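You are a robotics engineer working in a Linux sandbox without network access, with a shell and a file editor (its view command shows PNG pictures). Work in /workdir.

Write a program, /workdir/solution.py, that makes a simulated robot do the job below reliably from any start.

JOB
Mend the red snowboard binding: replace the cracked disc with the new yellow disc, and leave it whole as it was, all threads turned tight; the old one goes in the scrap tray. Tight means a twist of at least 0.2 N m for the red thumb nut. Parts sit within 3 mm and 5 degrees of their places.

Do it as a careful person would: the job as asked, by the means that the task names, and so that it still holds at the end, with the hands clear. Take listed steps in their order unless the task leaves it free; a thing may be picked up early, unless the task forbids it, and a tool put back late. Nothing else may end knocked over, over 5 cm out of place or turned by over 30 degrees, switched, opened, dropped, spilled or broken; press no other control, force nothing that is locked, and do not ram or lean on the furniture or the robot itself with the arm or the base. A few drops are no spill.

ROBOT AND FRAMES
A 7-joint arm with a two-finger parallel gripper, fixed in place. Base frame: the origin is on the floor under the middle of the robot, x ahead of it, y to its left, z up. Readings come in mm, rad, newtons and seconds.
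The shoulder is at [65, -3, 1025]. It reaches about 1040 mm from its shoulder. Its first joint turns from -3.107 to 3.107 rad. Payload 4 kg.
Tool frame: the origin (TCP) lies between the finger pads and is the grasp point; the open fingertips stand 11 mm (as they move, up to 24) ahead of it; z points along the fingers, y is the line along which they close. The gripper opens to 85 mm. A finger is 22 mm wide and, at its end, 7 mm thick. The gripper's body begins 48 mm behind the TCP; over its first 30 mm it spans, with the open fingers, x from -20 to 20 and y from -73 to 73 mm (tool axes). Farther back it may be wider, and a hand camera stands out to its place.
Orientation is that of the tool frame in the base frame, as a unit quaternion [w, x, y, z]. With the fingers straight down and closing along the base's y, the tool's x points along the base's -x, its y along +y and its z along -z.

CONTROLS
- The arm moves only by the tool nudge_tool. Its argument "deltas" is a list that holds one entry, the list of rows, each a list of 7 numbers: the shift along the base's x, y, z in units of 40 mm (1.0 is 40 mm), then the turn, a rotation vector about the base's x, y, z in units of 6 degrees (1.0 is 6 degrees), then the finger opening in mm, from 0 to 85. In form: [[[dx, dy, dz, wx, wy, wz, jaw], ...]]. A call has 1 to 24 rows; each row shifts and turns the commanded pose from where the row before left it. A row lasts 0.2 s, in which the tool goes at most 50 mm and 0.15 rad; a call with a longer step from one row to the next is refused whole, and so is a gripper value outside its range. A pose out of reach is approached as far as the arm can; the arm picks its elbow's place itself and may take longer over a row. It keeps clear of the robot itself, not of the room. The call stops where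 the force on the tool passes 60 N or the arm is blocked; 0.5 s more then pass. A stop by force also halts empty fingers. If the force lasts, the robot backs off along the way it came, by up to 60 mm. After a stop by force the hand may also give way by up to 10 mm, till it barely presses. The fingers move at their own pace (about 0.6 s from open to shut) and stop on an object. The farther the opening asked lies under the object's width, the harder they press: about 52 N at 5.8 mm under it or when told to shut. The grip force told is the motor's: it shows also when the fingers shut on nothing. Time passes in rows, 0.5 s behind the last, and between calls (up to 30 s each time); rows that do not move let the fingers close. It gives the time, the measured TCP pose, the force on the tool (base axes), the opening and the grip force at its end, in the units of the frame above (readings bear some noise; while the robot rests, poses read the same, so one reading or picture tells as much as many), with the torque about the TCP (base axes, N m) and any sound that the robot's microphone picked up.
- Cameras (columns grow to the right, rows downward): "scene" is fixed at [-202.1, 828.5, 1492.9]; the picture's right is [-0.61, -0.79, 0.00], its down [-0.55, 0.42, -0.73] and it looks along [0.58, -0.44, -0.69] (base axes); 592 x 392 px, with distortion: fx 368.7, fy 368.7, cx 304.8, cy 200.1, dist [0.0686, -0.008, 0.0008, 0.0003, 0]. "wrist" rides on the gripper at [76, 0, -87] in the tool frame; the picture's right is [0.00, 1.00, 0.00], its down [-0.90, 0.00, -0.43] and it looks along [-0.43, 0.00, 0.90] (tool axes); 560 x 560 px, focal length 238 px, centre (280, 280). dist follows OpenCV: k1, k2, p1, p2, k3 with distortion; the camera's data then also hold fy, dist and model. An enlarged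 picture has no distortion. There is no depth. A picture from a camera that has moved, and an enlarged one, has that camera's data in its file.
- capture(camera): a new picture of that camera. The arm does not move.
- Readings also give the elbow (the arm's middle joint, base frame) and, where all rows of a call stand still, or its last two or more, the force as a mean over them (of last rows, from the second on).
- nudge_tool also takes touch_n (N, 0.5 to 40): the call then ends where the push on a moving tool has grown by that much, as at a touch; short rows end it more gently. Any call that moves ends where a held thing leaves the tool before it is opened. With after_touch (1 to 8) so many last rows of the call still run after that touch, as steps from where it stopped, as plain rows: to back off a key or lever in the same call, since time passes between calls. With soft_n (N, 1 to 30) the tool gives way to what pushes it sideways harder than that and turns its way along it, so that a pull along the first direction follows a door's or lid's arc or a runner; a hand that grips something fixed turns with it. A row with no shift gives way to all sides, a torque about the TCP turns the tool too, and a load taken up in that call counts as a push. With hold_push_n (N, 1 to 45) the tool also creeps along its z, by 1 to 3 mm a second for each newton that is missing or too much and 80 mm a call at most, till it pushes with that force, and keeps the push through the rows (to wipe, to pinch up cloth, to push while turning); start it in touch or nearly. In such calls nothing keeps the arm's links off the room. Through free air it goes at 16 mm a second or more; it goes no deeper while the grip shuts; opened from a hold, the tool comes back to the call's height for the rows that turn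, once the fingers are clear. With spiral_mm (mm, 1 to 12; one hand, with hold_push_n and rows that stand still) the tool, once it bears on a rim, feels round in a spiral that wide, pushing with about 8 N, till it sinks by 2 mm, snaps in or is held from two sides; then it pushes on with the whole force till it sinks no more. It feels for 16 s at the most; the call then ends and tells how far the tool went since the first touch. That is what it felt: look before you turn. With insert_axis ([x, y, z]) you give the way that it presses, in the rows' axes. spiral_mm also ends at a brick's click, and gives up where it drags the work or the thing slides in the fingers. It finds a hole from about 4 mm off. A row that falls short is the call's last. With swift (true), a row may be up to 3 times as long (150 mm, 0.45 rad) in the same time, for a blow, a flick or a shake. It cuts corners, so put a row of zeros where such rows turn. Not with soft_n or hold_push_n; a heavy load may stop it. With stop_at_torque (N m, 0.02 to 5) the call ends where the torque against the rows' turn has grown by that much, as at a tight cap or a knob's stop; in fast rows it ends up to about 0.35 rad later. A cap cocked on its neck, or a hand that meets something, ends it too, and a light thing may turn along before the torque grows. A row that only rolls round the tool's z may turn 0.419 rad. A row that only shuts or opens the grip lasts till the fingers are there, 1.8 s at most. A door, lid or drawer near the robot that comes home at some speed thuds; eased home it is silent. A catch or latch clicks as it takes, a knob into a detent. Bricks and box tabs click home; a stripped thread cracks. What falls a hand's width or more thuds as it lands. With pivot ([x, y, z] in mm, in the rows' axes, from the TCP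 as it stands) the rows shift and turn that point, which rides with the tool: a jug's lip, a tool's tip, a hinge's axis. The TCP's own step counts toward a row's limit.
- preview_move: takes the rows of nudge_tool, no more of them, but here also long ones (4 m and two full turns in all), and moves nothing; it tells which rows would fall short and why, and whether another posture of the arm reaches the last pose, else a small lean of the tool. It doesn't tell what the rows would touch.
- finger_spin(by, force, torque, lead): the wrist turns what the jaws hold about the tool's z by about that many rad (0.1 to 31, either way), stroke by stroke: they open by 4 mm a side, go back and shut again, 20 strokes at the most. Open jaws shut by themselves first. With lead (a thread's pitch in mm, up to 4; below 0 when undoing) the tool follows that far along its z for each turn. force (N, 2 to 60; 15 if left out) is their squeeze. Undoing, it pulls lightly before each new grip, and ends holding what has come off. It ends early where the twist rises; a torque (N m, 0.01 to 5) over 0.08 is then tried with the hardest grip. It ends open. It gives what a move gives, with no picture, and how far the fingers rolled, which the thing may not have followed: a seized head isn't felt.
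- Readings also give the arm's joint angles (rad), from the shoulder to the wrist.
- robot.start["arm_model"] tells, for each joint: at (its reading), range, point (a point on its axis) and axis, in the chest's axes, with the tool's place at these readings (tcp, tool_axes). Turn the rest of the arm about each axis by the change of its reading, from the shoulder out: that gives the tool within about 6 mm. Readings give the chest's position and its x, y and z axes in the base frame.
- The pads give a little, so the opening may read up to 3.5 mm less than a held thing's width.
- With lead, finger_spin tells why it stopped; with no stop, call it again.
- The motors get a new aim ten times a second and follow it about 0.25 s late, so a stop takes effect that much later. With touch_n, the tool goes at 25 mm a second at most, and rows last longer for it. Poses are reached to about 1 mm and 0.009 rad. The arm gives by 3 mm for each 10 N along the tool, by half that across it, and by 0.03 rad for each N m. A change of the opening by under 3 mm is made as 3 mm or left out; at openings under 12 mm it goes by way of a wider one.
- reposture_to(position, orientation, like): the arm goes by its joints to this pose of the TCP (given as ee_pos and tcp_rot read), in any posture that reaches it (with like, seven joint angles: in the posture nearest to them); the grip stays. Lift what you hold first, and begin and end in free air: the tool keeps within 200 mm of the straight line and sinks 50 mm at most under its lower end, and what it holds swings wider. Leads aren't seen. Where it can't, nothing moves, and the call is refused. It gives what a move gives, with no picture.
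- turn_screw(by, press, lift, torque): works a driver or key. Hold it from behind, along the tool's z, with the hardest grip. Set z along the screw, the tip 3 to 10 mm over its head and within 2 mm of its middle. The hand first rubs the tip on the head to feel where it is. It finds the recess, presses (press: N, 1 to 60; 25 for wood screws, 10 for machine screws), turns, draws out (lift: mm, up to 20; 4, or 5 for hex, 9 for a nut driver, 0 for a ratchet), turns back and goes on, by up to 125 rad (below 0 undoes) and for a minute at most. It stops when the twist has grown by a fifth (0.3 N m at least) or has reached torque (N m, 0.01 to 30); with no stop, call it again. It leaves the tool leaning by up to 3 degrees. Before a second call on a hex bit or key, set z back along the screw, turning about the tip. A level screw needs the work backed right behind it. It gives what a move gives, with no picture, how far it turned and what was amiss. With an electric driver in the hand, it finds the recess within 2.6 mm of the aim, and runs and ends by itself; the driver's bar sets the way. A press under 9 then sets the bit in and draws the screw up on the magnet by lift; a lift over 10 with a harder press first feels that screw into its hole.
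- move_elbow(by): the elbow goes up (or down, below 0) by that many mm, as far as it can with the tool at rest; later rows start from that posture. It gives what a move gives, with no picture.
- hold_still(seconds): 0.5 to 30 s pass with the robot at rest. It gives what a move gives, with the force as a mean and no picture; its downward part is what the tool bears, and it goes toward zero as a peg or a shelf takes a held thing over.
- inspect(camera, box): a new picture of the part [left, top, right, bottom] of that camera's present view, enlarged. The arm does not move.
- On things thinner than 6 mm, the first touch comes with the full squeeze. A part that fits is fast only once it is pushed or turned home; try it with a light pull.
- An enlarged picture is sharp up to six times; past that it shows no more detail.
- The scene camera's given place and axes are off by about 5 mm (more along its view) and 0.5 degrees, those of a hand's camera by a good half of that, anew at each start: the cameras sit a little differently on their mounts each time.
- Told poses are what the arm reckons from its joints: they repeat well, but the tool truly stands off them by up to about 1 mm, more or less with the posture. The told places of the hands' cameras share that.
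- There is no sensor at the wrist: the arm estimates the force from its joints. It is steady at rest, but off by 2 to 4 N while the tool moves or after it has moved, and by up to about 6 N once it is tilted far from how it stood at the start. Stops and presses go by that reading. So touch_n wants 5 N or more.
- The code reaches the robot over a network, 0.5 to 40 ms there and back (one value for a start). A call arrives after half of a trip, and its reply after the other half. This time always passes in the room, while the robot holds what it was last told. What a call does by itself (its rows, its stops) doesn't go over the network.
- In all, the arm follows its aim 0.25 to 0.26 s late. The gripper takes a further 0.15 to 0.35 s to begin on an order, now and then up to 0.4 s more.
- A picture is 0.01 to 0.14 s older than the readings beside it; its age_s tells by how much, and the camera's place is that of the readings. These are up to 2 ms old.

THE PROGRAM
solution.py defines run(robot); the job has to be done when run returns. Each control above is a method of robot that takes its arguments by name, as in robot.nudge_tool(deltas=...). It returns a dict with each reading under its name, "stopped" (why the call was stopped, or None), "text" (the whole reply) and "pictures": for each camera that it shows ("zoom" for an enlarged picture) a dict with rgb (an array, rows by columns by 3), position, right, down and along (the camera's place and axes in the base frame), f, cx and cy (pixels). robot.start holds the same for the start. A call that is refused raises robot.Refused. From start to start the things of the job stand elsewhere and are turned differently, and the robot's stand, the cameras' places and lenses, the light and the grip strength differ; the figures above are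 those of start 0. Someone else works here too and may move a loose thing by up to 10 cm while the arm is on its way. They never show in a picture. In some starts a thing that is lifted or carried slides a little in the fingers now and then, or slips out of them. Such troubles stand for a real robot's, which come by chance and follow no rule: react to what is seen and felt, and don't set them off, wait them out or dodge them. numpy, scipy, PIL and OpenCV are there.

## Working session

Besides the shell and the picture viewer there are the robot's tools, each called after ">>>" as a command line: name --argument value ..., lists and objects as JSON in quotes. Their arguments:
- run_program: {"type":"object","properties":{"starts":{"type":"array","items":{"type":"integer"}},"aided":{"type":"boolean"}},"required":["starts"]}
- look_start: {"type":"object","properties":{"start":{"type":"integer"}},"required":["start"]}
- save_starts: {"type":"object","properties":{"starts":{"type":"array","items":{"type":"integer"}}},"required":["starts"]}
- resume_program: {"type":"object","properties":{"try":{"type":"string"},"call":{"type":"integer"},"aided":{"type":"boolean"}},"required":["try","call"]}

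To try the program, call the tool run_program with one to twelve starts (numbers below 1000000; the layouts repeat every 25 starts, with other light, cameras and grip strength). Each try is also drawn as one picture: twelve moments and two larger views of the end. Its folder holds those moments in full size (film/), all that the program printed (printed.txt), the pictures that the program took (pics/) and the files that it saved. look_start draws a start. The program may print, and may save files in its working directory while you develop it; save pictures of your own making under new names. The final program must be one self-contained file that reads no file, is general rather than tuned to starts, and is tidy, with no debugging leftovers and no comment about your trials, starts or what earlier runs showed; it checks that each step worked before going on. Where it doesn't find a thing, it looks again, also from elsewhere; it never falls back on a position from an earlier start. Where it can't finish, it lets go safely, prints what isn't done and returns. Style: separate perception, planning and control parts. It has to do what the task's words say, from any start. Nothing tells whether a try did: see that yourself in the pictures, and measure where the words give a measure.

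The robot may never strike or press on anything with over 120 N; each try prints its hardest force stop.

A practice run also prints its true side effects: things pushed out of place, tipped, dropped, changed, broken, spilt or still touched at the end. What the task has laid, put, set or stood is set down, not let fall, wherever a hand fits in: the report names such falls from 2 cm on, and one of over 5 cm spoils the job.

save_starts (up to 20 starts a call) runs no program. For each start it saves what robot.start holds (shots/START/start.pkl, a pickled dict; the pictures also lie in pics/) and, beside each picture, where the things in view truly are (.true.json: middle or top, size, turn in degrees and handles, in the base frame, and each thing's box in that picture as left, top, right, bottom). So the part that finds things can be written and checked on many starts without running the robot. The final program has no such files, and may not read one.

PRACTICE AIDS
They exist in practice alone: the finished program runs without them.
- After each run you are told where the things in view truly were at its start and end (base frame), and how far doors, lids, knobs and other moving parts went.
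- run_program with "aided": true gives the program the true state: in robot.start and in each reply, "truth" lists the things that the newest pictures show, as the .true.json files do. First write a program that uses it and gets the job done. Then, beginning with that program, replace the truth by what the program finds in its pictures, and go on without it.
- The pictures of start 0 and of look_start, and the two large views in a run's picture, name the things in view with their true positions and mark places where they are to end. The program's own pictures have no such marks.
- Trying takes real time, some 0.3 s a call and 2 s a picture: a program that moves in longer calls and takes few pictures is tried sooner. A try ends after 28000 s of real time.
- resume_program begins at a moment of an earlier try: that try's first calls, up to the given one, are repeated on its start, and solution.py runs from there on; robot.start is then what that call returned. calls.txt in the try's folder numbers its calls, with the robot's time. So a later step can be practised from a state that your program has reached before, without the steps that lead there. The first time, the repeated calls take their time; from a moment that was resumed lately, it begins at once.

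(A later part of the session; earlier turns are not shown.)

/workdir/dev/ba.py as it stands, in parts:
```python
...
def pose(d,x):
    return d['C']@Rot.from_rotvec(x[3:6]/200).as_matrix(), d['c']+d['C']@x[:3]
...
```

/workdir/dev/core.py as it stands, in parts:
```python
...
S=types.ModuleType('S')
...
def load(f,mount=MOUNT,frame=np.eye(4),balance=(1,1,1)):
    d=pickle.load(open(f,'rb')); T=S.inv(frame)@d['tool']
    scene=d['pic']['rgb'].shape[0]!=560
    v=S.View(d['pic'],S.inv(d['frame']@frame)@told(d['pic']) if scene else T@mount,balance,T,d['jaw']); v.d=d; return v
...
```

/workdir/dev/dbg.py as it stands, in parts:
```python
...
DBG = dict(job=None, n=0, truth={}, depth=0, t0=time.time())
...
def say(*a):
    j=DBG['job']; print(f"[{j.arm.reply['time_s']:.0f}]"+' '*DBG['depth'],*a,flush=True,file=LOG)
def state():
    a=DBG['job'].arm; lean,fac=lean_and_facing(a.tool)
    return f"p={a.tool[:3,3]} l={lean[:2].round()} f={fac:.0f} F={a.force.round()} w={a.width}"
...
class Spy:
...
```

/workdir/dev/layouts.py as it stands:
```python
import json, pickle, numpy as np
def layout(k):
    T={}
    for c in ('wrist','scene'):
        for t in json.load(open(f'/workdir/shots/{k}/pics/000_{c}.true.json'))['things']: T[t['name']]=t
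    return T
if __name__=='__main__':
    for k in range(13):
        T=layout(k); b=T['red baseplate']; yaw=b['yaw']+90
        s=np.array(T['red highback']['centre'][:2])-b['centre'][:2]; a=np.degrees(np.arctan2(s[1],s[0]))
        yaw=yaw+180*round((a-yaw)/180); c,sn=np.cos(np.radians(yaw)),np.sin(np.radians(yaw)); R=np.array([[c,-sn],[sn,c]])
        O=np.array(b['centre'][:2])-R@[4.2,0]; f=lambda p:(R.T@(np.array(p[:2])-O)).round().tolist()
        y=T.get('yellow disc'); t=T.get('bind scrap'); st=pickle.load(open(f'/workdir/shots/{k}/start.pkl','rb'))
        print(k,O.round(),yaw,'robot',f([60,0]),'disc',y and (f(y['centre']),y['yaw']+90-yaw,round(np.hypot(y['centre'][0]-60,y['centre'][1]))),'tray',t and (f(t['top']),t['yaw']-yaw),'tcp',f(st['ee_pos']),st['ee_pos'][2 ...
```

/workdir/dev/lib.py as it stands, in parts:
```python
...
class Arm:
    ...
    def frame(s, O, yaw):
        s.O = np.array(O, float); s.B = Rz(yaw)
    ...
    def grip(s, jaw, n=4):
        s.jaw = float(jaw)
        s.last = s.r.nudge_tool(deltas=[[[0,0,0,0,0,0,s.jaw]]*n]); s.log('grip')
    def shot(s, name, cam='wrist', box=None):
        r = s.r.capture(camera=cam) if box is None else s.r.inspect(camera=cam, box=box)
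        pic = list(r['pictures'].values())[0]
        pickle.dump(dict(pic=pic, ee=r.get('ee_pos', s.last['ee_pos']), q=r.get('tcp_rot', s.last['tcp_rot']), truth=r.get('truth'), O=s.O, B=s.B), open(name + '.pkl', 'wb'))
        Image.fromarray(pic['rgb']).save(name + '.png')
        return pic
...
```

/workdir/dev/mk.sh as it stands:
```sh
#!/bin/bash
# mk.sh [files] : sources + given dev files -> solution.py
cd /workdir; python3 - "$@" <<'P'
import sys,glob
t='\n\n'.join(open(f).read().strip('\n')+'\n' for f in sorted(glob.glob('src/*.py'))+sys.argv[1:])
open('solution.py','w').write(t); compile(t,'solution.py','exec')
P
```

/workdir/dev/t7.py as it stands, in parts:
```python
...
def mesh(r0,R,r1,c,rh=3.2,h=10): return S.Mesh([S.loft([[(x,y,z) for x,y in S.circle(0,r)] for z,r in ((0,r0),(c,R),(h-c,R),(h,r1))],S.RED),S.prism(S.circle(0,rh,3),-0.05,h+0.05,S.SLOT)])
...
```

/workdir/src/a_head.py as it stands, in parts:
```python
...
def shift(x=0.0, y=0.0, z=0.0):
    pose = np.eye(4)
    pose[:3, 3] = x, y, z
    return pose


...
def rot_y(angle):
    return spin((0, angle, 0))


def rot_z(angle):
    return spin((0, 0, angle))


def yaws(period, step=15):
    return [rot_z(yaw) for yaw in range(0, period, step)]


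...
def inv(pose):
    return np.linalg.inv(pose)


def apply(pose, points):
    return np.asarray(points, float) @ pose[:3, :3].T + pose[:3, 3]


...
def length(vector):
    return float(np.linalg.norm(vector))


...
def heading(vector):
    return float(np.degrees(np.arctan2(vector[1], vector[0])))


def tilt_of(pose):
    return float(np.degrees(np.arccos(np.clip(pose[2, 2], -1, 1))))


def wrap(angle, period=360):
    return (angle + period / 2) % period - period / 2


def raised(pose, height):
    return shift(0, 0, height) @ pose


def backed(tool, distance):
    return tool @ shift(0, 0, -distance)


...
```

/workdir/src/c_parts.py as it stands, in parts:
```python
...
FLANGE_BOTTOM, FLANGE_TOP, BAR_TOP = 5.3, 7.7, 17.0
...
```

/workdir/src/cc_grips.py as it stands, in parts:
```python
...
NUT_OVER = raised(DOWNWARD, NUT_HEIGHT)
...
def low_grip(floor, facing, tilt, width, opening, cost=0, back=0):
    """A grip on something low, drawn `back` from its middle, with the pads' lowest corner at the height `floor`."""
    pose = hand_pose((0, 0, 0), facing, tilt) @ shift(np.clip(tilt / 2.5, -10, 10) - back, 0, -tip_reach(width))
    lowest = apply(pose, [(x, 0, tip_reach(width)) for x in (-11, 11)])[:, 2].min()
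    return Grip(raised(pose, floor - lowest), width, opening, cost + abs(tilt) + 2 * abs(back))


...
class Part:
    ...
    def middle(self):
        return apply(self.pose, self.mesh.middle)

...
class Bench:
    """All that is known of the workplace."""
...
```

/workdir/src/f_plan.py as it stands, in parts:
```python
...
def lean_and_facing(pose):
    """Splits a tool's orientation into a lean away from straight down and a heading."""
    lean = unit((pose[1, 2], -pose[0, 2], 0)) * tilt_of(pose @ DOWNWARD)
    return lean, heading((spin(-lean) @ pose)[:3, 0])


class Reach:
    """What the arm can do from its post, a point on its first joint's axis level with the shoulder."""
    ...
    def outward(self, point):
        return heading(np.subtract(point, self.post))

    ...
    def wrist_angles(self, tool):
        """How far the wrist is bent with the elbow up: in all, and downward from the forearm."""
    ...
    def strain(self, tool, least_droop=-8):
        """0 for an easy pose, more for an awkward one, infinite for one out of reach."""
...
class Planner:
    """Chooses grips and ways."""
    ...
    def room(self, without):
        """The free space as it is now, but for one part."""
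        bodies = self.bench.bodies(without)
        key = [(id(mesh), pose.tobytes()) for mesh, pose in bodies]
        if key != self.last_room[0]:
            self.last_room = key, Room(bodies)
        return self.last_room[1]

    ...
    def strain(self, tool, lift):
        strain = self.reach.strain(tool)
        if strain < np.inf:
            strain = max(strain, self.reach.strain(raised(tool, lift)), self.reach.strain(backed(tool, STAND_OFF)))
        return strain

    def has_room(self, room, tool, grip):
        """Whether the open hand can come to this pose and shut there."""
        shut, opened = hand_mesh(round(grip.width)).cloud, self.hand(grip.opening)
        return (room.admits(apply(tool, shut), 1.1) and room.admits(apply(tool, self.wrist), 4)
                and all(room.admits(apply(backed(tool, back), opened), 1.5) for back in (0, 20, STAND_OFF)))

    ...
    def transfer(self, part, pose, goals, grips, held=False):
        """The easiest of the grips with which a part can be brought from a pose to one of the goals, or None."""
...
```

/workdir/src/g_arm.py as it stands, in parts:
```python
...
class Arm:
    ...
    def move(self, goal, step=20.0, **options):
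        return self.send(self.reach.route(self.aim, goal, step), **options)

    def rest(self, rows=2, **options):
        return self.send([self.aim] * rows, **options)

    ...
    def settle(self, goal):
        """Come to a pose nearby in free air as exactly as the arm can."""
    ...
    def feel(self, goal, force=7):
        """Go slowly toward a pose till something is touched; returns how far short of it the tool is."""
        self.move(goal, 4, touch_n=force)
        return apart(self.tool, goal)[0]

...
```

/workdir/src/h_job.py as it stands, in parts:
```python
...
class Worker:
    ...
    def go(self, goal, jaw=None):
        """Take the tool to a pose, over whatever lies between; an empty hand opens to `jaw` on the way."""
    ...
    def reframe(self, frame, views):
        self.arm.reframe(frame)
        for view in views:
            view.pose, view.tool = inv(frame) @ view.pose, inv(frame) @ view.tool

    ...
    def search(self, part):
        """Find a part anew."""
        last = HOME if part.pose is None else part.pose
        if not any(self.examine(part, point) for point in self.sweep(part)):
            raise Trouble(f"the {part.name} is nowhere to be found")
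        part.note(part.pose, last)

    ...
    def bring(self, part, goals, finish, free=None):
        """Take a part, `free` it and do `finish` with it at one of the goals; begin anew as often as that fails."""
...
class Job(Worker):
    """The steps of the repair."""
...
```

```bash
cd /workdir; cat > dev/lay.py <<'E'
from core import *
from layouts import layout
import re,os
def _report():
    out={}
    for k in range(25):
        T=layout(k); out[k]=T
    return out
EXTRA={14:dict(tray=((113,651),-45))}
def scene(k):
    """bench with everything parked, post, disc pose"""
    T=layout(k); bp=T['red baseplate']; yaw=bp['yaw']+90
    s=np.array(T['red highback']['centre'][:2])-bp['centre'][:2]; yaw+=180*round((S.heading(s)-yaw)/180)
    F=S.shift(*bp['centre'][:2],772)@S.rot_z(yaw)@S.shift(-4.2,0,0); post=S.apply(S.inv(F),(60,0,1025))
    b=S.Bench(); y=T.get('yellow disc'); tr=T.get('bind scrap')
    if y is None or tr is None:
        for f in sorted(glob.glob(f'/workdir/runs/0*_start*/*_rec.pkl'),reverse=True):
            if int(re.search(r'start(\d+)',f)[1])%25==k:
                t={x['name']:x for x in pickle.load(open(f,'rb'))['truth'] or []}
                y=y or t.get('yellow disc'); tr=tr or t.get('bind scrap')
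                if y and tr: break
        if k in EXTRA: tr=dict(top=[*EXTRA[k]['tray'][0],744],yaw=EXTRA[k]['tray'][1])
    b.new_disc.pose=S.shift(*S.apply(S.inv(F),y['centre'])[:2],-32.5)@S.rot_z(y['yaw']+90-yaw)
    b.tray.pose=S.shift(*S.apply(S.inv(F),tr['top'])[:2],-32)@S.rot_z(tr['yaw']-yaw); b.old_disc.pose=b.tray.pose@S.shift(0,0,3.5)
    for q in (b.strap,b.highback,b.footbed,*b.nuts): q.pose=q.park; q.fast=False
    return b,S.Planner(b,S.Reach(post)),F
def describe(P,part,t):
    if not t: return 'NONE'
    tool=part.pose@t.grip.pose; ask=S.wrap(S.lean_and_facing(t.grip.pose)[1],90)
    return f"w{t.grip.width} ask{ask:.0f} tilt{S.tilt_of(tool@S.DOWNWARD):.0f} c{t.cost:.0f} {P.reach.wrist_angles(tool).round()}"
if __name__=='__main__':
    for k in range(25):
        b,P,F=scene(k); d=b.new_disc; G=[S.HOME,S.rot_z(180)]
        plain=[g for g in d.grips if abs(S.wrap(S.lean_and_facing(g.pose)[1],90))<1]
        print(k,P.reach.post[:2].round(),d.middle[:2].round(),'r',round(S.length((d.middle-P.reach.post)[:2])),'bar',round(S.wrap(S.heading(d.pose[:3,0])-P.reach.outward(d.middle),180)),'tray',b.tray.middle[:2].round(),'|',describe(P,d,P.transfer(d,d.pose,G,d.grips)),'|',describe(P,d,P.transfer(d,d.pose,G,plain)),'|',describe(P,d,P.transfer(d,d.pose,G,[g for g in plain if g.width<50])),flush=True)
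E
cd dev; timeout 550 python3 lay.py | sed 's/  */ /g'
```

```text
0 [-523. 28.] [193. 170.] r 730 bar -86 tray [-75. 400.] | w80 ask0 tilt10 c37 [57. 57.] | w80 ask0 tilt10 c37 [57. 57.] | NONE
1 [-472. -72.] [183. 247.] r 729 bar -86 tray [ 40. 438.] | w80 ask0 tilt10 c38 [57. 57.] | w80 ask0 tilt10 c38 [57. 57.] | NONE
2 [-472. -72.] [221. 327.] r 800 bar 41 tray [-27. 365.] | w30 ask0 tilt30 c40 [51. 43.] | w30 ask0 tilt30 c40 [51. 43.] | w30 ask0 tilt30 c40 [51. 43.]
3 [-455. -80.] [116. 488.] r 805 bar 71 tray [-75. 400.] | w80 ask0 tilt20 c54 [56. 55.] | w80 ask0 tilt20 c54 [56. 55.] | NONE
4 [-522. 78.] [182. 320.] r 745 bar -43 tray [-75. 400.] | w30 ask0 tilt10 c20 [69. 68.] | w30 ask0 tilt10 c20 [69. 68.] | w30 ask0 tilt10 c20 [69. 68.]
5 [-572. -122.] [127. 361.] r 850 bar -61 tray [-75. 400.] | w80 ask-0 tilt30 c64 [54. 49.] | w80 ask-0 tilt30 c64 [54. 49.] | NONE
6 [-622. -23.] [164. 311.] r 854 bar -76 tray [-25. 371.] | w80 ask0 tilt30 c60 [44. 43.] | w80 ask0 tilt30 c60 [44. 43.] | NONE
7 [-573. -23.] [179. 391.] r 858 bar -23 tray [-75. 400.] | w30 ask0 tilt30 c49 [50. 47.] | w30 ask0 tilt30 c49 [50. 47.] | w30 ask0 tilt30 c49 [50. 47.]
8 [-573. -23.] [128. 388.] r 812 bar -13 tray [-75. 400.] | w30 ask0 tilt20 c33 [57. 56.] | w30 ask0 tilt20 c33 [57. 56.] | w30 ask0 tilt20 c33 [57. 56.]
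9 [-472. -72.] [196. 327.] r 779 bar 40 tray [-75. 400.] | w30 ask0 tilt20 c34 [60. 56.] | w30 ask0 tilt20 c34 [60. 56.] | w30 ask0 tilt20 c34 [60. 56.]
10 [-572. -73.] [167. 318.] r 836 bar -19 tray [-74. 400.] | w30 ask0 tilt25 c40 [53. 52.] | w30 ask0 tilt25 c40 [53. 52.] | w30 ask0 tilt25 c40 [53. 52.]
11 [-622. -72.] [107. 375.] r 855 bar 4 tray [-75. 400.] | w30 ask0 tilt30 c43 [40. 40.] | w30 ask0 tilt30 c43 [40. 40.] | w30 ask0 tilt30 c43 [40. 40.]
12 [-572. -73.] [146. 444.] r 884 bar 79 tray [-74. 400.] | w80 ask0 tilt35 c68 [39. 38.] | w80 ask0 tilt35 c68 [39. 38.] | NONE
13 [-523. -73.] [161. 417.] r 841 bar 34 tray [-75. 400.] | w30 ask0 tilt30 c47 [55. 49.] | w30 ask0 tilt30 c47 [55. 49.] | w30 ask0 tilt30 c47 [55. 49.]
14 [-573. -23.] [180. 368.] r 848 bar -65 tray [-75. 400.] | w80 ask-0 tilt30 c62 [49. 45.] | w80 ask-0 tilt30 c62 [49. 45.] | NONE
15 [-522. -23.] [ 69. 412.] r 733 bar -20 tray [-74. 400.] | w30 ask0 tilt10 c19 [60. 60.] | w30 ask0 tilt10 c19 [60. 60.] | w30 ask0 tilt10 c19 [60. 60.]
16 [-472. 78.] [107. 344.] r 638 bar -20 tray [-75. 400.] | w30 ask0 tilt0 c8 [60. 60.] | w30 ask0 tilt0 c8 [60. 60.] | w30 ask0 tilt0 c8 [60. 60.]
17 [-622. -72.] [ 92. 314.] r 812 bar -47 tray [-75. 400.] | w80 ask-15 tilt25 c68 [51. 48.] | NONE | NONE
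18 [-622. -72.] [ 71. 333.] r 803 bar 85 tray [-75. 400.] | w80 ask15 tilt20 c64 [53. 53.] | NONE | NONE
19 [-523. 77.] [122. 302.] r 683 bar 47 tray [ 78. 458.] | w30 ask0 tilt0 c7 [70. 70.] | w30 ask0 tilt0 c7 [70. 70.] | w30 ask0 tilt0 c7 [70. 70.]
20 [-572. 77.] [136. 450.] r 800 bar 8 tray [-74. 400.] | w30 ask0 tilt20 c32 [52. 52.] | w30 ask0 tilt20 c32 [52. 52.] | w30 ask0 tilt20 c32 [52. 52.]
21 [-455. -80.] [ 81. 370.] r 700 bar 16 tray [-75. 400.] | w30 ask0 tilt0 c9 [75. 75.] | w30 ask0 tilt0 c9 [75. 75.] | w30 ask0 tilt0 c9 [75. 75.]
22 [-622. -72.] [119. 315.] r 836 bar -72 tray [-75. 400.] | w80 ask-0 tilt25 c57 [54. 52.] | w80 ask-0 tilt25 c57 [54. 52.] | NONE
23 [-472. -72.] [ 93. 345.] r 703 bar 56 tray [-75. 400.] | w30 ask0 tilt0 c10 [75. 75.] | w30 ask0 tilt0 c10 [75. 75.] | w30 ask0 tilt0 c10 [75. 75.]
24 [-572. 28.] [194. 381.] r 844 bar -25 tray [ 1. 377.] | w30 ask0 tilt30 c46 [47. 44.] | w30 ask0 tilt30 c46 [47. 44.] | w30 ask0 tilt30 c46 [47. 44.]
```

```bash
cd /workdir/dev; cat > t24.py <<'E'
from lay import *
G=[S.HOME,S.rot_z(180)]
def cross(tilts,back=0,opening=43): return [S.low_grip(S.FLANGE_TOP+.6,f,t,30,opening,back=back) for f in (0,180) for t in tilts]
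def lengthw(tilts): return [S.low_grip(S.FLANGE_TOP-.9,f,t,80,85) for f in (90,270) for t in tilts]
T=(0,10,15,20,25,30,35,40,45,50,56,62,-15,-30)
sets=dict(cross=cross(T),wide=cross(T,0,66),far=cross(T,-15),farther=cross(T,-25),near=cross(T,15),length=lengthw(T))
for k,at in ((17,None),(18,None),(17,(47,267)),(18,(51,285))):
    b,P,F=scene(k); d=b.new_disc; room=P.room(d); p0=d.pose if at is None else S.shift(*at,-32.5); out=P.reach.outward(p0[:3,3])
    print(k,p0[:2,3].round(),'bar',round(S.wrap(S.heading(p0[:3,0])-out,180)))
    for n,gs in sets.items():
        row=''
        for a in range(-90,90,5):
            pose=S.shift(*p0[:3,3])@S.rot_z(out+a)
            r=[P.strain(pose@g.pose,33)<np.inf for g in gs]
            row+='#' if any(ok and P.has_room(room,pose@g.pose,g) for ok,g in zip(r,gs)) else '-' if any(r) else '.'
        print(f'{n:8s}',row[:18],row[18:])
E
timeout 550 python3 t24.py
```

```text
17 [ 92. 314.] bar -47
cross    ......------------ -########----.....
wide     ......------------ -########----.....
far      ......----------## ##########---.....
farther  ......--------#### ###########--.....
near     ......------------ ----######---.....
length   -########----..... ......------------
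18 [ 71. 333.] bar 85
cross    ......##---------- -##########--.....
wide     ......------------ -##########--.....
far      ......##-------### ############-.....
farther  ......##------#### ############-.....
near     ......###--------- ---########--.....
length   -##########--..... ......------------
17 [ 47. 267.] bar -27
cross    ...--------------- ----------------..
wide     ...--------------- ----------------..
far      ...--------------- ----------------..
farther  ...--------------- ----------------..
near     ....-------------- ---------------...
length   ----------------.. ...---------------
18 [ 51. 285.] bar -28
cross    ....-------------- ---------------...
wide     ....-------------- ---------------...
far      ....-------------- ---------------...
farther  ....-------------- ---------------...
near     ....-------------- ---------------...
length   ---------------... ....--------------
```

```bash
cd /workdir; cat > dev/res.py <<'E'
# ---- practice only: rebuild the job's state at a resumed moment from the truth
def resumed(robot, centre, yaw):
    robot=Spy(robot); shot=robot.capture(camera='wrist'); robot.start=dict(robot.start,pictures=shot['pictures'])
    j=Job(robot); j.arm.reframe(shift(*centre,771.6)@rot_z(yaw)@shift(-4.2,0,0)); j.arm.jaw=j.arm.width
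    b=j.bench
    for q in (b.strap,b.highback,b.footbed,*b.nuts): q.pose=q.park; q.fast=False
    b.tray.pose=shift(-75,400,-32)@rot_z(90); b.old_disc.pose=b.tray.pose@shift(0,0,3.5); b.old_disc.fast=b.new_disc.fast=False
    return j
def seen(j,name,cam='scene'):
    j.arm.robot.capture(camera=cam)
    out=[(apply(inv(j.arm.frame),x['centre']),x['yaw']+90-heading(j.arm.frame[:3,0]),x.get('tilt')) for x in DBG['truth'] if x['name'].startswith(name)]
    return out or (seen(j,name,'wrist') if cam=='scene' else [])
E
cat > dev/e7.py <<'E'

def run(robot):
    j=resumed(robot,(452,494),45); a=j.arm; d=j.bench.new_disc
    def where():
        c,y,t=seen(j,'yellow')[0]; d.pose=shift(*c[:2],-32.5)@rot_z(y); return f"disc {c[:2]} yaw {y:.0f} tilt {t}"
    a.move(backed(a.aim,80)); print(where())
    room=j.planner.room(d)
    for force,way,off in ((6,(30,40),(0,20)),(4,(0,30),(0,0)),(10,(40,0),(0,0)),(6,(-40,0),(0,0)),(6,(30,0),(20,0)),(6,(-40,20),(0,28))):
        best=None
        for ox,oy in ([off] if off!=(0,20) else [(x,y) for x in(-30,-20,20,30) for y in (-8,0,8)]):
            top=apply(d.pose,(ox,oy,BAR_TOP if abs(oy)<15 else FLANGE_TOP))
            for f in range(-180,180,15):
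                for t in (0,10,20,30,40,-10,-20,-30):
                    g=low_grip(0,f,t,0,0); tool=shift(*top)@g.pose
                    s=j.reach.strain(tool)+j.reach.strain(shift(*way,0)@tool)+j.reach.strain(backed(tool,45))+abs(t)/5
                    if s<(best[0] if best else 1e9) and j.planner.has_room(room,tool,g) and j.planner.has_room(room,shift(*way,0)@tool,g): best=s,tool,f,t,ox,oy
        if not best: print('no way'); continue
        tool=best[1]; print('press',force,way,best[2:])
        j.go(backed(tool,45),0); a.settle(raised(tool,6)); print(' feel',round(a.feel(raised(tool,-5),5),1),state())
        a.rest(3,hold_push_n=force,insert_axis=[0,0,-1]) if 0 else None
        z=a.tool[2,3]; a.move(raised(a.tool,-0.3*force-0.5),3); print(' pressed',state())
        a.move(shift(*way,0)@a.aim,5); print(' slid',state())
        a.move(raised(a.aim,8)); a.move(backed(a.aim,60)); print(where())
E
dev/mk.sh dev/dbg.py dev/res.py dev/e7.py
```

```text
(no output)
```

>>> resume_program --try "027_start17" --call 288 --aided true

```text
start 17: the program ran to its end; ended at 454 s after 3 calls; force stops 0; side effects: none; picture: runs/030_start17/film.png
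truly, at the start (base frame, mm): red baseplate middle [452.0, 494.0, 788.0], turned -45.0 degrees; yellow disc middle [292.0, 778.0, 748.0], turned -64.0 degrees; red-striped footbed middle [452.0, 495.0, 792.0], turned -45.0 degrees; red highback middle [497.0, 540.0, 849.0], turned -45.0 degrees; red strap middle [424.0, 467.0, 829.0], turned -45.0 degrees; cracked disc middle [449.0, 491.0, 781.0], turned -45.0 degrees; bind scrap top [113.0, 721.0, 744.0], turned -45.0 degrees; blue strap middle [651.0, 240.0, 829.0], turned -45.0 degrees; blue-striped footbed middle [678.0, 268.0, 792.0], turned -45.0 degrees; green disc middle [675.0, 265.0, 781.0], turned -45.0 degrees; blue baseplate middle [678.0, 268.0, 788.0], turned -45.0 degrees; blue highback middle [723.0, 313.0, 849.0], turned -45.0 degrees
truly, at the end (base frame, mm): red baseplate middle [452.0, 494.0, 788.0], turned -45.0 degrees; yellow disc middle [296.0, 712.0, 748.0], turned 40.0 degrees; red thumb nut middle [534.0, 406.0, 777.0], turned 16.0 degrees; red-striped footbed middle [356.0, 589.0, 786.0], turned -45.0 degrees; red highback middle [503.0, 319.0, 815.0], turned -45.0 degrees; red strap middle [611.0, 428.0, 811.0], turned -45.0 degrees; cracked disc middle [114.0, 721.0, 752.0], turned -15.0 degrees; bind scrap top [113.0, 721.0, 744.0], turned -45.0 degrees; scrap tray middle [113.0, 721.0, 752.0], turned -45.0 degrees; leaflet middle [570.0, 831.0, 873.0], turned -45.0 degrees
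disc [ 48.  264.5] yaw 85 tilt 0
no way
no way
no way
no way
no way
no way
```

```bash
cd /workdir; cat > dev/e7.py <<'E'

def run(robot):
    j=resumed(robot,(452,494),45); a=j.arm; b=j.bench
    def where(d,name,z):
        c,y,t=min(seen(j,name),key=lambda s:length(s[0]-d.middle)); d.pose=shift(*c[:2],z)@rot_z(y); return f"{name} {c[:2]} yaw {y:.0f} tilt {t}"
    b.new_disc.pose=shift(48,264.5,-32.5)@rot_z(85)
    a.move(backed(a.aim,80)); d=b.old_disc; print(where(d,'cracked',-28.5))
    j.bring(d,[shift(70,390,-32.5)@rot_z(y) for y in (10,20,30,190,200,210)],j.set_down); a.move(backed(a.aim,60)); print(where(d,'cracked',-32.5))
    def slide(d,name,z,force,way,top):
        room=j.planner.room(d); best=None; top=apply(d.pose,top)
        for f in range(-180,180,15):
            for t in (0,10,20,30,40,-10,-20,-30):
                g=low_grip(0,f,t,0,0); tool=shift(*top)@g.pose
                s=j.reach.strain(tool)+j.reach.strain(shift(*way,0)@tool)+j.reach.strain(backed(tool,45))+abs(t)/5
                if s<(best[0] if best else 1e9) and j.planner.has_room(room,tool,g) and j.planner.has_room(room,shift(*way,0)@tool,g): best=s,tool,f,t
        if not best: print('no way'); return
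        tool=best[1]; print('press',force,way,best[2:])
        j.go(backed(tool,45),0); a.settle(raised(tool,6)); print(' feel',round(a.feel(raised(tool,-5),5),1),state())
        a.move(raised(a.tool,-0.3*force-0.5),3); print(' pressed',state())
        a.move(shift(*way,0)@a.aim,5); print(' slid',state())
        a.move(raised(a.aim,8)); a.move(backed(a.aim,80)); print(where(d,name,z))
    for force,way,top in ((6,(30,20),(0,0,17)),(4,(0,30),(0,0,17)),(10,(-40,0),(0,0,17)),(6,(30,-20),(14,0,17)),(6,(-30,0),(0,28,7.7))):
        slide(d,'cracked',-32.5,force,way,top)
    for force,way,top in ((6,(-20,20),(0,0,10)),(4,(20,-20),(0,0,10))):
        slide(b.nuts[0],'red thumb',0,force,way,top)
E
dev/mk.sh dev/dbg.py dev/res.py dev/e7.py
```

```text
(no output)
```

>>> resume_program --try "027_start17" --call 288 --aided true

```text
start 17: the program ran to its end; ended at 574 s after 135 calls; force stops 0; side effects: none; picture: runs/031_start17/film.png
truly, at the start (base frame, mm): red baseplate middle [452.0, 494.0, 788.0], turned -45.0 degrees; yellow disc middle [292.0, 778.0, 748.0], turned -64.0 degrees; red-striped footbed middle [452.0, 495.0, 792.0], turned -45.0 degrees; red highback middle [497.0, 540.0, 849.0], turned -45.0 degrees; red strap middle [424.0, 467.0, 829.0], turned -45.0 degrees; cracked disc middle [449.0, 491.0, 781.0], turned -45.0 degrees; bind scrap top [113.0, 721.0, 744.0], turned -45.0 degrees; blue strap middle [651.0, 240.0, 829.0], turned -45.0 degrees; blue-striped footbed middle [678.0, 268.0, 792.0], turned -45.0 degrees; green disc middle [675.0, 265.0, 781.0], turned -45.0 degrees; blue baseplate middle [678.0, 268.0, 788.0], turned -45.0 degrees; blue highback middle [723.0, 313.0, 849.0], turned -45.0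 degrees
truly, at the end (base frame, mm): red baseplate middle [452.0, 494.0, 788.0], turned -45.0 degrees; yellow disc middle [296.0, 712.0, 748.0], turned 40.0 degrees; red thumb nut middle [580.0, 361.0, 777.0], turned 25.0 degrees; red thumb nut middle [535.0, 406.0, 777.0], turned 17.0 degrees; red-striped footbed middle [356.0, 589.0, 786.0], turned -45.0 degrees; red highback middle [503.0, 319.0, 815.0], turned -45.0 degrees; red strap middle [611.0, 428.0, 811.0], turned -45.0 degrees; cracked disc middle [196.0, 830.0, 748.0], turned -16.0 degrees; bind scrap top [113.0, 721.0, 744.0], turned -45.0 degrees; blue strap middle [651.0, 240.0, 829.0], turned -45.0 degrees; blue highback middle [723.0, 313.0, 849.0], turned -45.0 degrees; blue-striped footbed middle [678.0, 268.0, 792.0], turned -45.0 degrees; blue baseplate middle [678.0, 268.0, 788.0], turned -45.0 degrees; green disc middle [675.0, 265.0, 781.0], turned -45.0 degrees; leaflet middle [570.0, 831.0, 873.0], turned -45.0 degrees
cracked [-74.3 399.5] yaw 30 tilt 0
cracked [ 68.5 389.6] yaw 29 tilt 0
press 6 (30, 20) (30, 30)
 feel 4.5 p=[ 66.2 388.7  10.5] l=[ 15. -26.] f=30 F=[-2.  3.  5.] w=0.0
 pressed p=[ 66.6 389.   10.4] l=[ 15. -26.] f=30 F=[-2.  3.  4.] w=0.0
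 slid p=[ 96.1 408.2  10.3] l=[ 15. -26.] f=30 F=[-2. -0.  3.] w=0.0
cracked [ 97.5 410.1] yaw 29 tilt 0
press 4 (0, 30) (60, 40)
 feel 4.4 p=[ 93.7 403.1   9.7] l=[ 35. -20.] f=60 F=[1. 1. 1.] w=0.0
 pressed p=[ 93.8 403.4   9.6] l=[ 35. -20.] f=60 F=[1. 2. 3.] w=0.0
 slid p=[ 93.6 432.3   9.5] l=[ 35. -20.] f=60 F=[1. 0. 3.] w=0.0
cracked [ 97.5 438.4] yaw 29 tilt 0
press 10 (-40, 0) (60, 40)
 feel 4.5 p=[ 94.5 432.1   9.6] l=[ 35. -20.] f=60 F=[-1.  1.  4.] w=0.0
 pressed p=[ 95.1 432.6   9.8] l=[ 35. -20.] f=60 F=[-1.  2.  3.] w=0.0
 slid p=[ 57.2 432.    9.4] l=[ 35. -21.] f=60 F=[-0.  3.  2.] w=0.0
cracked [ 59.4 438.4] yaw 29 tilt 0
press 6 (30, -20) (60, 40)
 feel 4.4 p=[ 67.4 438.5   9.7] l=[ 35. -20.] f=60 F=[0. 1. 2.] w=0.0
 pressed p=[ 67.5 438.8   9.6] l=[ 35. -20.] f=60 F=[-0.  1.  4.] w=0.0
 slid p=[ 97.1 418.6   9.6] l=[ 34. -20.] f=60 F=[0. 3. 3.] w=0.0
cracked [ 89.8 417.9] yaw 29 tilt 0
press 6 (-30, 0) (30, 30)
 feel 4.9 p=[ 74.1 441.7   1.6] l=[ 15. -26.] f=30 F=[-1.  1.  4.] w=0.0
 pressed p=[ 74.3 442.1   1.6] l=[ 15. -26.] f=30 F=[-2.  1.  3.] w=0.0
 slid p=[ 45.3 441.7   1.7] l=[ 15. -26.] f=30 F=[0. 1. 2.] w=0.0
cracked [ 60.8 418.6] yaw 29 tilt 0
press 6 (-20, 20) (0, 0)
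 feel 4.6 p=[   0.3 -119.9   34. ] l=[ 0. -0.] f=0 F=[0. 1. 0.] w=0.0
 pressed p=[   0.4 -119.9   34. ] l=[ 0. -0.] f=0 F=[-1.  1.  4.] w=0.0
 slid p=[ -18.9 -100.7   33.8] l=[ 0. -0.] f=0 F=[ 1. -1.  4.] w=0.0
red thumb [ -17.  -103.2] yaw 62 tilt 0
press 4 (20, -20) (0, 0)
 feel 4.6 p=[ -16.7 -102.9   34. ] l=[-0.  0.] f=0 F=[-0.  1.  1.] w=0.0
 pressed p=[ -16.9 -103.    33.9] l=[ 0. -0.] f=0 F=[-0.  2.  2.] w=0.0
 slid p=[   2.7 -122.8   34. ] l=[0. 0.] f=0 F=[-2.  3.  4.] w=0.0
red thumb [   0.7 -120.9] yaw 62 tilt 0
```

```bash
cd /workdir; cat > dev/e8.py <<'E'

def run(robot):
    j=resumed(robot,(452,494),45); a=j.arm; b=j.bench
    b.new_disc.pose=shift(48,264.5,-32.5)@rot_z(85)
    a.move(backed(a.aim,80)); n=b.nuts[0]
    for k in range(4):
        t0=a.reply['time_s']; n.pose=n.pose@NUT_OVER; say('FLIP',k)
        try: j.bring(n,[n.park@t for t in yaws(360,30)],j.set_down)
        except Trouble as e: print('trouble',e); break
        print(k,round(a.reply['time_s']-t0),[(c.round(),t) for c,y,t in seen(j,'red thumb','wrist')])
E
dev/mk.sh dev/dbg.py dev/res.py dev/e8.py
```

```text
(no output)
```

>>> resume_program --try "027_start17" --call 288 --aided true

```text
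start 17: the program crashed; ended at 541 s after 54 calls; force stops 0; side effects: bind red nut1 is still touched; picture: runs/032_start17/film.png
truly, at the start (base frame, mm): red baseplate middle [452.0, 494.0, 788.0], turned -45.0 degrees; yellow disc middle [292.0, 778.0, 748.0], turned -64.0 degrees; red-striped footbed middle [452.0, 495.0, 792.0], turned -45.0 degrees; red highback middle [497.0, 540.0, 849.0], turned -45.0 degrees; red strap middle [424.0, 467.0, 829.0], turned -45.0 degrees; cracked disc middle [449.0, 491.0, 781.0], turned -45.0 degrees; bind scrap top [113.0, 721.0, 744.0], turned -45.0 degrees; blue strap middle [651.0, 240.0, 829.0], turned -45.0 degrees; blue-striped footbed middle [678.0, 268.0, 792.0], turned -45.0 degrees; green disc middle [675.0, 265.0, 781.0], turned -45.0 degrees; blue baseplate middle [678.0, 268.0, 788.0], turned -45.0 degrees; blue highback middle [723.0, 313.0, 849.0], turned -45.0 degrees
truly, at the end (base frame, mm): red baseplate middle [452.0, 494.0, 788.0], turned -45.0 degrees; yellow disc middle [296.0, 712.0, 748.0], turned 40.0 degrees; red thumb nut middle [580.0, 361.0, 777.0], turned 25.0 degrees; red thumb nut middle [342.0, 416.0, 769.0], turned -152.0 degrees; red-striped footbed middle [356.0, 589.0, 786.0], turned -45.0 degrees; red highback middle [503.0, 319.0, 815.0], turned -45.0 degrees; red strap middle [611.0, 428.0, 811.0], turned -45.0 degrees; cracked disc middle [114.0, 721.0, 752.0], turned -15.0 degrees; bind scrap top [113.0, 721.0, 744.0], turned -45.0 degrees; blue strap middle [651.0, 240.0, 829.0], turned -45.0 degrees; green disc middle [675.0, 265.0, 781.0], turned -45.0 degrees; blue-striped footbed middle [678.0, 268.0, 792.0], turned -45.0 degrees;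 blue baseplate middle [678.0, 268.0, 788.0], turned -45.0 degrees; blue highback middle [723.0, 313.0, 849.0], turned -45.0 degrees; scrap tray middle [113.0, 721.0, 752.0], turned -45.0 degrees
Traceback (most recent call last):
  File "solution.py", line 2121, in run
    try: j.bring(n,[n.park@t for t in yaws(360,30)],j.set_down)
         ~~~~~~~^^^^^^^^^^^^^^^^^^^^^^^^^^^^^^^^^^^^^^^^^^^^^^^
  File "solution.py", line 2053, in g
    try: r=f(s,*a,**k)
           ~^^^^^^^^^^
  File "solution.py", line 1740, in bring
    if (finish if direct else self.set_down)(transfer.goal) and direct:
       ~~~~~~~~~~~~~~~~~~~~~~~~~~~~~~~~~~~~~^^^^^^^^^^^^^^^
  File "solution.py", line 2053, in g
    try: r=f(s,*a,**k)
           ~^^^^^^^^^^
  File "solution.py", line 1678, in set_down
    self.go(raised(goal, part.slack + 3) @ self.hold)
    ~~~~~~~^^^^^^^^^^^^^^^^^^^^^^^^^^^^^^^^^^^^^^^^^^
  File "solution.py", line 1468, in go
    self.arm.travel(self.way_to(goal), 25 if self.load else 36)
    ~~~~~~~~~~~~~~~^^^^^^^^^^^^^^^^^^^^^^^^^^^^^^^^^^^^^^^^^^^^
  File "solution.py", line 2053, in g
    try: r=f(s,*a,**k)
           ~^^^^^^^^^^
  File "solution.py", line 1373, in travel
    self.note(self.robot.move_elbow(by=float(sag - 5)))
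              ~~~~~~~~~~~~~~~~~~~~~^^^^^^^^^^^^^^^^^^^
  File "solution.py", line 2003, in g
    r=f(**k)
Refused: 534.0827079829719 is not a number from -400 to 400
```

```bash
cd /workdir; cut -c1-230 runs/032_start17/log.txt | sed 's/  */ /g'
```

```text
[453] FLIP 0
[453] bring thumb nut
[453] STOPOVER thumb nut [ 0. -120. 10.][180. 0. 0.] -> ('[-132. 20. -22.][173.9 -46.6 0. ]', '[ 0. 0. -16.1][ 0. 0. -10.]', 5) 18s
[479] confirm thumb nut 001 True 0.96 moved [1.3 3. ] [ 1.1 -119.7 10.6][-179.9 4.8 0.1] TRUTH-err [1.1 0.5 0.2] dyaw 30.0 tilt 180.0/0
[487] feel 0.6 p=[ 1.7 -119.5 27. ] l=[-0. 0.] f=11 F=[-0. 0. 1.] w=33.9
[489] take True cost 5 p=[ 1.5 -119.2 27.5] l=[ 0. -0.] f=11 F=[1. 0. 0.] w=24.0 goal [-132. 20. -22.][173.9 -46.6 0. ]
[491] in-hand 002 moved [ 0.5 -0. 0.2][ 0.2 -1.2 -0.2] 0.97
[491] load [ 1.1 -119.7 21.7][179.9 1.9 -2. ] TRUTH-err [1. 0.5 0.3] dyaw 30.2 tilt 178.7/0
[496] in-hand 003 moved [ 0.2 -0. -0.3][-0.1 0.1 0.1] 0.97
[496] load [-131.7 20.3 -9.6][-173.5 46.9 -0.2] TRUTH-err [ 1.3 -0.9 -0. ] dyaw 29.7 tilt 179.7/1
[497] feel 0.5 p=[-131.8 20.8 3. ] l=[-1. -2.] f=-20 F=[-1. 1. 1.] w=24.0
[499] ! stopped in row 4: F touch
[499] feel 6.7 p=[-131.9 20.4 -4.5] l=[-0. -2.] f=-20 F=[-1. 2. 1.] w=24.0
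[501] let go p=[-133.5 20.7 40.9] l=[-0. -2.] f=-20 F=[-1. 1. 0.] w=33.9
[502] confirm thumb nut 004 True 0.97 moved [0.8 0.5] [-131.9 20.5 -21.4][-174. 45.9 0.1] TRUTH-err [ 1. -0.7 0.2] dyaw 30.4 tilt 179.9/0
[502] STOPOVER thumb nut [-131.9 20.5 -21.4][-174. 45.9 0.1] -> ('[-134.5 15.5 -14.6][-51.8 89.7 43.5]', '[-12. -2.1 -15.9][-4.4 49.9 9.4]', 62) 15s
[522] confirm thumb nut 005 True 0.97 moved [1.1 3.4] [-132.8 20.5 -20.7][-172.6 51.1 0.2] TRUTH-err [ 0.2 -0.7 0.9] dyaw 31.0 tilt 179.9/0
[528] feel 0.3 p=[-142. 28.1 -4.8] l=[-31. -39.] f=-39 F=[-1. 3. 2.] w=33.9
[530] take True cost 62 p=[-142. 28.1 -4.9] l=[-31. -39.] f=-39 F=[-1. 3. 2.] w=24.8 goal [-134.5 15.5 -14.6][-51.8 89.7 43.5]
[532] in-hand 006 moved [ 0.6 -0.3 -1.3][-1.3 1.5 0.9] 0.96
[532] load [-131.9 20.3 -7.3][172.9 -47.3 1.8] TRUTH-err [ 0.4 -0.3 2.3] dyaw 29.4 tilt 178.6/0
[541] EXC in travel Refused('534.0827079829719 is not a number from -400 to 400') p=[-137.4 4.1 11.2] l=[ 31. -10.] f=-124 F=[0. 1. 0.] w=24.8
```

View /workdir/runs/032_start17/film.png

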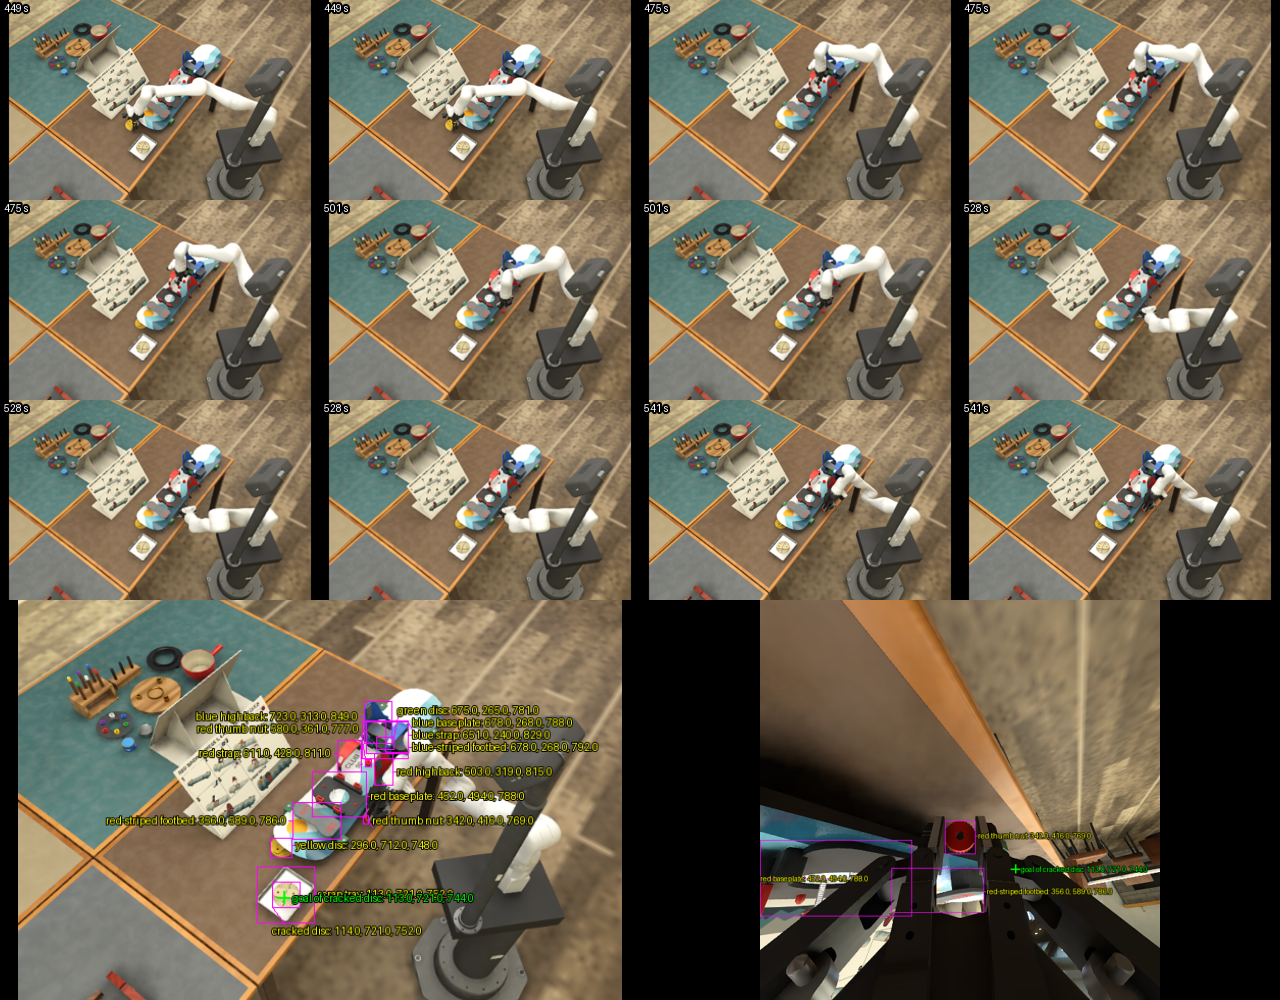

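```bash
cd /workdir/dev; cat > t25.py <<'E'
from lay import *
posts=[]
for k in range(25):
    b,P,F=scene(k)
    if all(S.length(P.reach.post-q)>12 for q in posts): posts.append(P.reach.post)
print([p[:2].round().tolist() for p in posts])
b,P,F=scene(17); n=b.nuts[0]; b.new_disc.pose=S.HOME; b.nuts[1].pose=None if len(sys.argv)>1 else b.nuts[1].pose
room=P.room(n)
def good(R,tool): return all(R.strain(t,S.SAFE_DROOP+7)<np.inf for t in (tool,S.raised(tool,40),S.backed(tool,45)))
sites=[(x,y,0) for x in (-15,0) for y in (-100,-120,-140,-160,-180,-200,-220)]+[(-132,y,-32) for y in (-40,20,70)]+[(-150,y,-32) for y in (-40,20,70)]+[(132,y,-32) for y in (20,-60)]+[(0,135,29),(0,210,4),(-75,-60,0),(80,80,0)]
for site in sites:
    out=f'{str(site):18s}'
    for tilt,base in ((42,S.HOME),(50,S.HOME),(58,S.HOME),(42,S.rot_y(80)),(50,S.rot_y(80)),(58,S.rot_y(80))):
        g=S.low_grip(1.8,0,tilt,24,34); tools=[]
        for yaw in range(0,360,10):
            pose=S.rot_z(yaw)@base; c=S.apply(pose,n.mesh.points); pose=S.shift(*site)@S.shift(*-(c.min(0)+c.max(0))[:2]/2,-c[:,2].min())@pose
            if P.has_room(room,pose@g.pose,g): tools.append(pose@g.pose)
        cnt=[sum(good(S.Reach(p),t) for t in tools) for p in posts]
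        out+=' '+''.join(str(min(c,9)) for c in cnt)
    print(out,flush=True)
E
(timeout 500 python3 t25.py > /tmp/a0.txt & timeout 500 python3 t25.py 1 > /tmp/a1.txt; wait); cat /tmp/a0.txt /tmp/a1.txt
```

```text
[[-523.0, 28.0], [-472.0, -72.0], [-455.0, -80.0], [-522.0, 78.0], [-572.0, -122.0], [-622.0, -23.0], [-573.0, -23.0], [-572.0, -73.0], [-622.0, -72.0], [-523.0, -73.0], [-522.0, -23.0], [-472.0, 78.0], [-572.0, 77.0], [-572.0, 28.0]]
(-15, -100, 0)     00000000000000 00000000000000 00000000000000 00000000000000 00000000000000 11101111111011
(-15, -120, 0)     22222222222122 00000000000000 00000000000000 00000000000000 11111111111111 33333333333333
(-15, -140, 0)     00000000000000 11111111111111 00000000000000 00000000000000 11111111111111 11111111111111
(-15, -160, 0)     00000000000000 00000000000000 00000000000000 00000000000000 00000000000000 00000000000000
(-15, -180, 0)     00000000000000 00000000000000 00000000000000 00000000000000 00000000000000 00000000000000
(-15, -200, 0)     00000000000000 00000000000000 00000000000000 00000000000000 00000000000000 00000000000000
(-15, -220, 0)     00000000000000 00000000000000 00000000000000 00000000000000 00000000000000 00000000000000
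(0, -100, 0)       00000000000000 00000000000000 00000000000000 00000000000000 00000000000000 00001111110011
(0, -120, 0)       12212222222012 00000000000000 00000000000000 00000000000000 11111111111111 22222222222222
(0, -140, 0)       00000000000000 11202222221011 00000000000000 00000000000000 00000000000000 00000000000000
(0, -160, 0)       00000000000000 00000000000000 00000000000000 00000000000000 00000000000000 00000000000000
(0, -180, 0)       00000000000000 00000000000000 00000000000000 00000000000000 00000000000000 00000000000000
(0, -200, 0)       00000000000000 00000000000000 00000000000000 00000000000000 00000000000000 00000000000000
(0, -220, 0)       00000000000000 00000000000000 00000000000000 00000000000000 00000000000000 00000000000000
(-132, -40, -32)   00000000000000 00000000000000 00000000000000 00000000000000 00000000000000 00001101100000
(-132, 20, -32)    00000000000000 00000000000000 00000000000000 00000000000000 00001000100000 00001000100010
(-132, 70, -32)    00000000000000 00000000000000 00000000000000 00000000000000 00000000000000 00000000000000
(-150, -40, -32)   01102111110000 01202111111000 02202112221000 00000000000000 00002111210010 44347666765365
(-150, 20, -32)    12213312221122 22323322222222 12222221122221 00000000000000 01112201210121 33335645743255
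(-150, 70, -32)    00010000000110 00010000000110 10010000000111 00000000000000 00000000000010 32222432322043
(132, 20, -32)     00100000000000 00000000000000 00000000000000 00000000000000 01200000000100 15700000011600
(132, -60, -32)    00000000000000 00000000000000 00000000000000 00000000000000 01300000000100 15910000011400
(0, 135, 29)       99998898899999 99997788699988 88885466478967 00000000000000 99999999999999 99999999999999
(0, 210, 4)        53361332124664 32240110012532 10020000001311 00000000000000 21022322311132 99999999999999
(-75, -60, 0)      00000000000000 00000000000000 00000000000000 00000000000000 00000000000000 00000000000000
(80, 80, 0)        00000000000000 00000000000000 00000000000000 00000000000000 00000000000000 14400000001400
[[-523.0, 28.0], [-472.0, -72.0], [-455.0, -80.0], [-522.0, 78.0], [-572.0, -122.0], [-622.0, -23.0], [-573.0, -23.0], [-572.0, -73.0], [-622.0, -72.0], [-523.0, -73.0], [-522.0, -23.0], [-472.0, 78.0], [-572.0, 77.0], [-572.0, 28.0]]
(-15, -100, 0)     00000000000000 00000000000000 00000000000000 00000000000000 00000000000000 11101111111011
(-15, -120, 0)     22222222222122 00000000000000 00000000000000 00000000000000 11111111111111 33333333333333
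(-15, -140, 0)     00000000000000 11111111111111 00000000000000 00000000000000 11111111111111 11111111111111
(-15, -160, 0)     00000000000000 00000000000000 00000000000000 00000000000000 00000000000000 00000000000000
(-15, -180, 0)     00000000000000 00000000000000 00000000000000 00000000000000 00000000000000 00000000000000
(-15, -200, 0)     00000000000000 00000000000000 00000000000000 00000000000000 00000000000000 00000000000000
(-15, -220, 0)     00000000000000 00000000000000 00000000000000 00000000000000 00000000000000 00000000000000
(0, -100, 0)       00000000000000 00000000000000 00000000000000 00000000000000 00000000000000 00001111110011
(0, -120, 0)       12212222222012 00000000000000 00000000000000 00000000000000 11111111111111 22222222222222
(0, -140, 0)       00000000000000 11202222221011 00000000000000 00000000000000 00000000000000 00000000000000
(0, -160, 0)       00000000000000 00000000000000 00000000000000 00000000000000 00000000000000 00000000000000
(0, -180, 0)       00000000000000 00000000000000 00000000000000 00000000000000 00000000000000 00000000000000
(0, -200, 0)       00000000000000 00000000000000 00000000000000 00000000000000 00000000000000 00000000000000
(0, -220, 0)       00000000000000 00000000000000 00000000000000 00000000000000 00000000000000 00000000000000
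(-132, -40, -32)   00000000000000 00000000000000 00000000000000 00000000000000 00000000000000 00001101100000
(-132, 20, -32)    00000000000000 00000000000000 00000000000000 00000000000000 00001000100000 00001000100010
(-132, 70, -32)    00000000000000 00000000000000 00000000000000 00000000000000 00000000000000 00000000000000
(-150, -40, -32)   01102111110000 01202111111000 02202112221000 00000000000000 00002111210010 44347666765365
(-150, 20, -32)    12213312221122 22323322222222 12222221122221 00000000000000 01112201210121 33335645743255
(-150, 70, -32)    00010000000110 00010000000110 10010000000111 00000000000000 00000000000010 32222432322043
(132, 20, -32)     00100000000000 00000000000000 00000000000000 00000000000000 01200000000100 15700000011600
(132, -60, -32)    00000000000000 00000000000000 00000000000000 00000000000000 01300000000100 15910000011400
(0, 135, 29)       99998898899999 99997788699988 88885466478967 00000000000000 99999999999999 99999999999999
(0, 210, 4)        53361332124664 32240110012532 10020000001311 00000000000000 21022322311132 99999999999999
(-75, -60, 0)      00000000000000 00000000000000 00000000000000 00000000000000 00000000000000 00000000000000
(80, 80, 0)        00000000000000 00000000000000 00000000000000 00000000000000 00000000000000 14400000001400
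```

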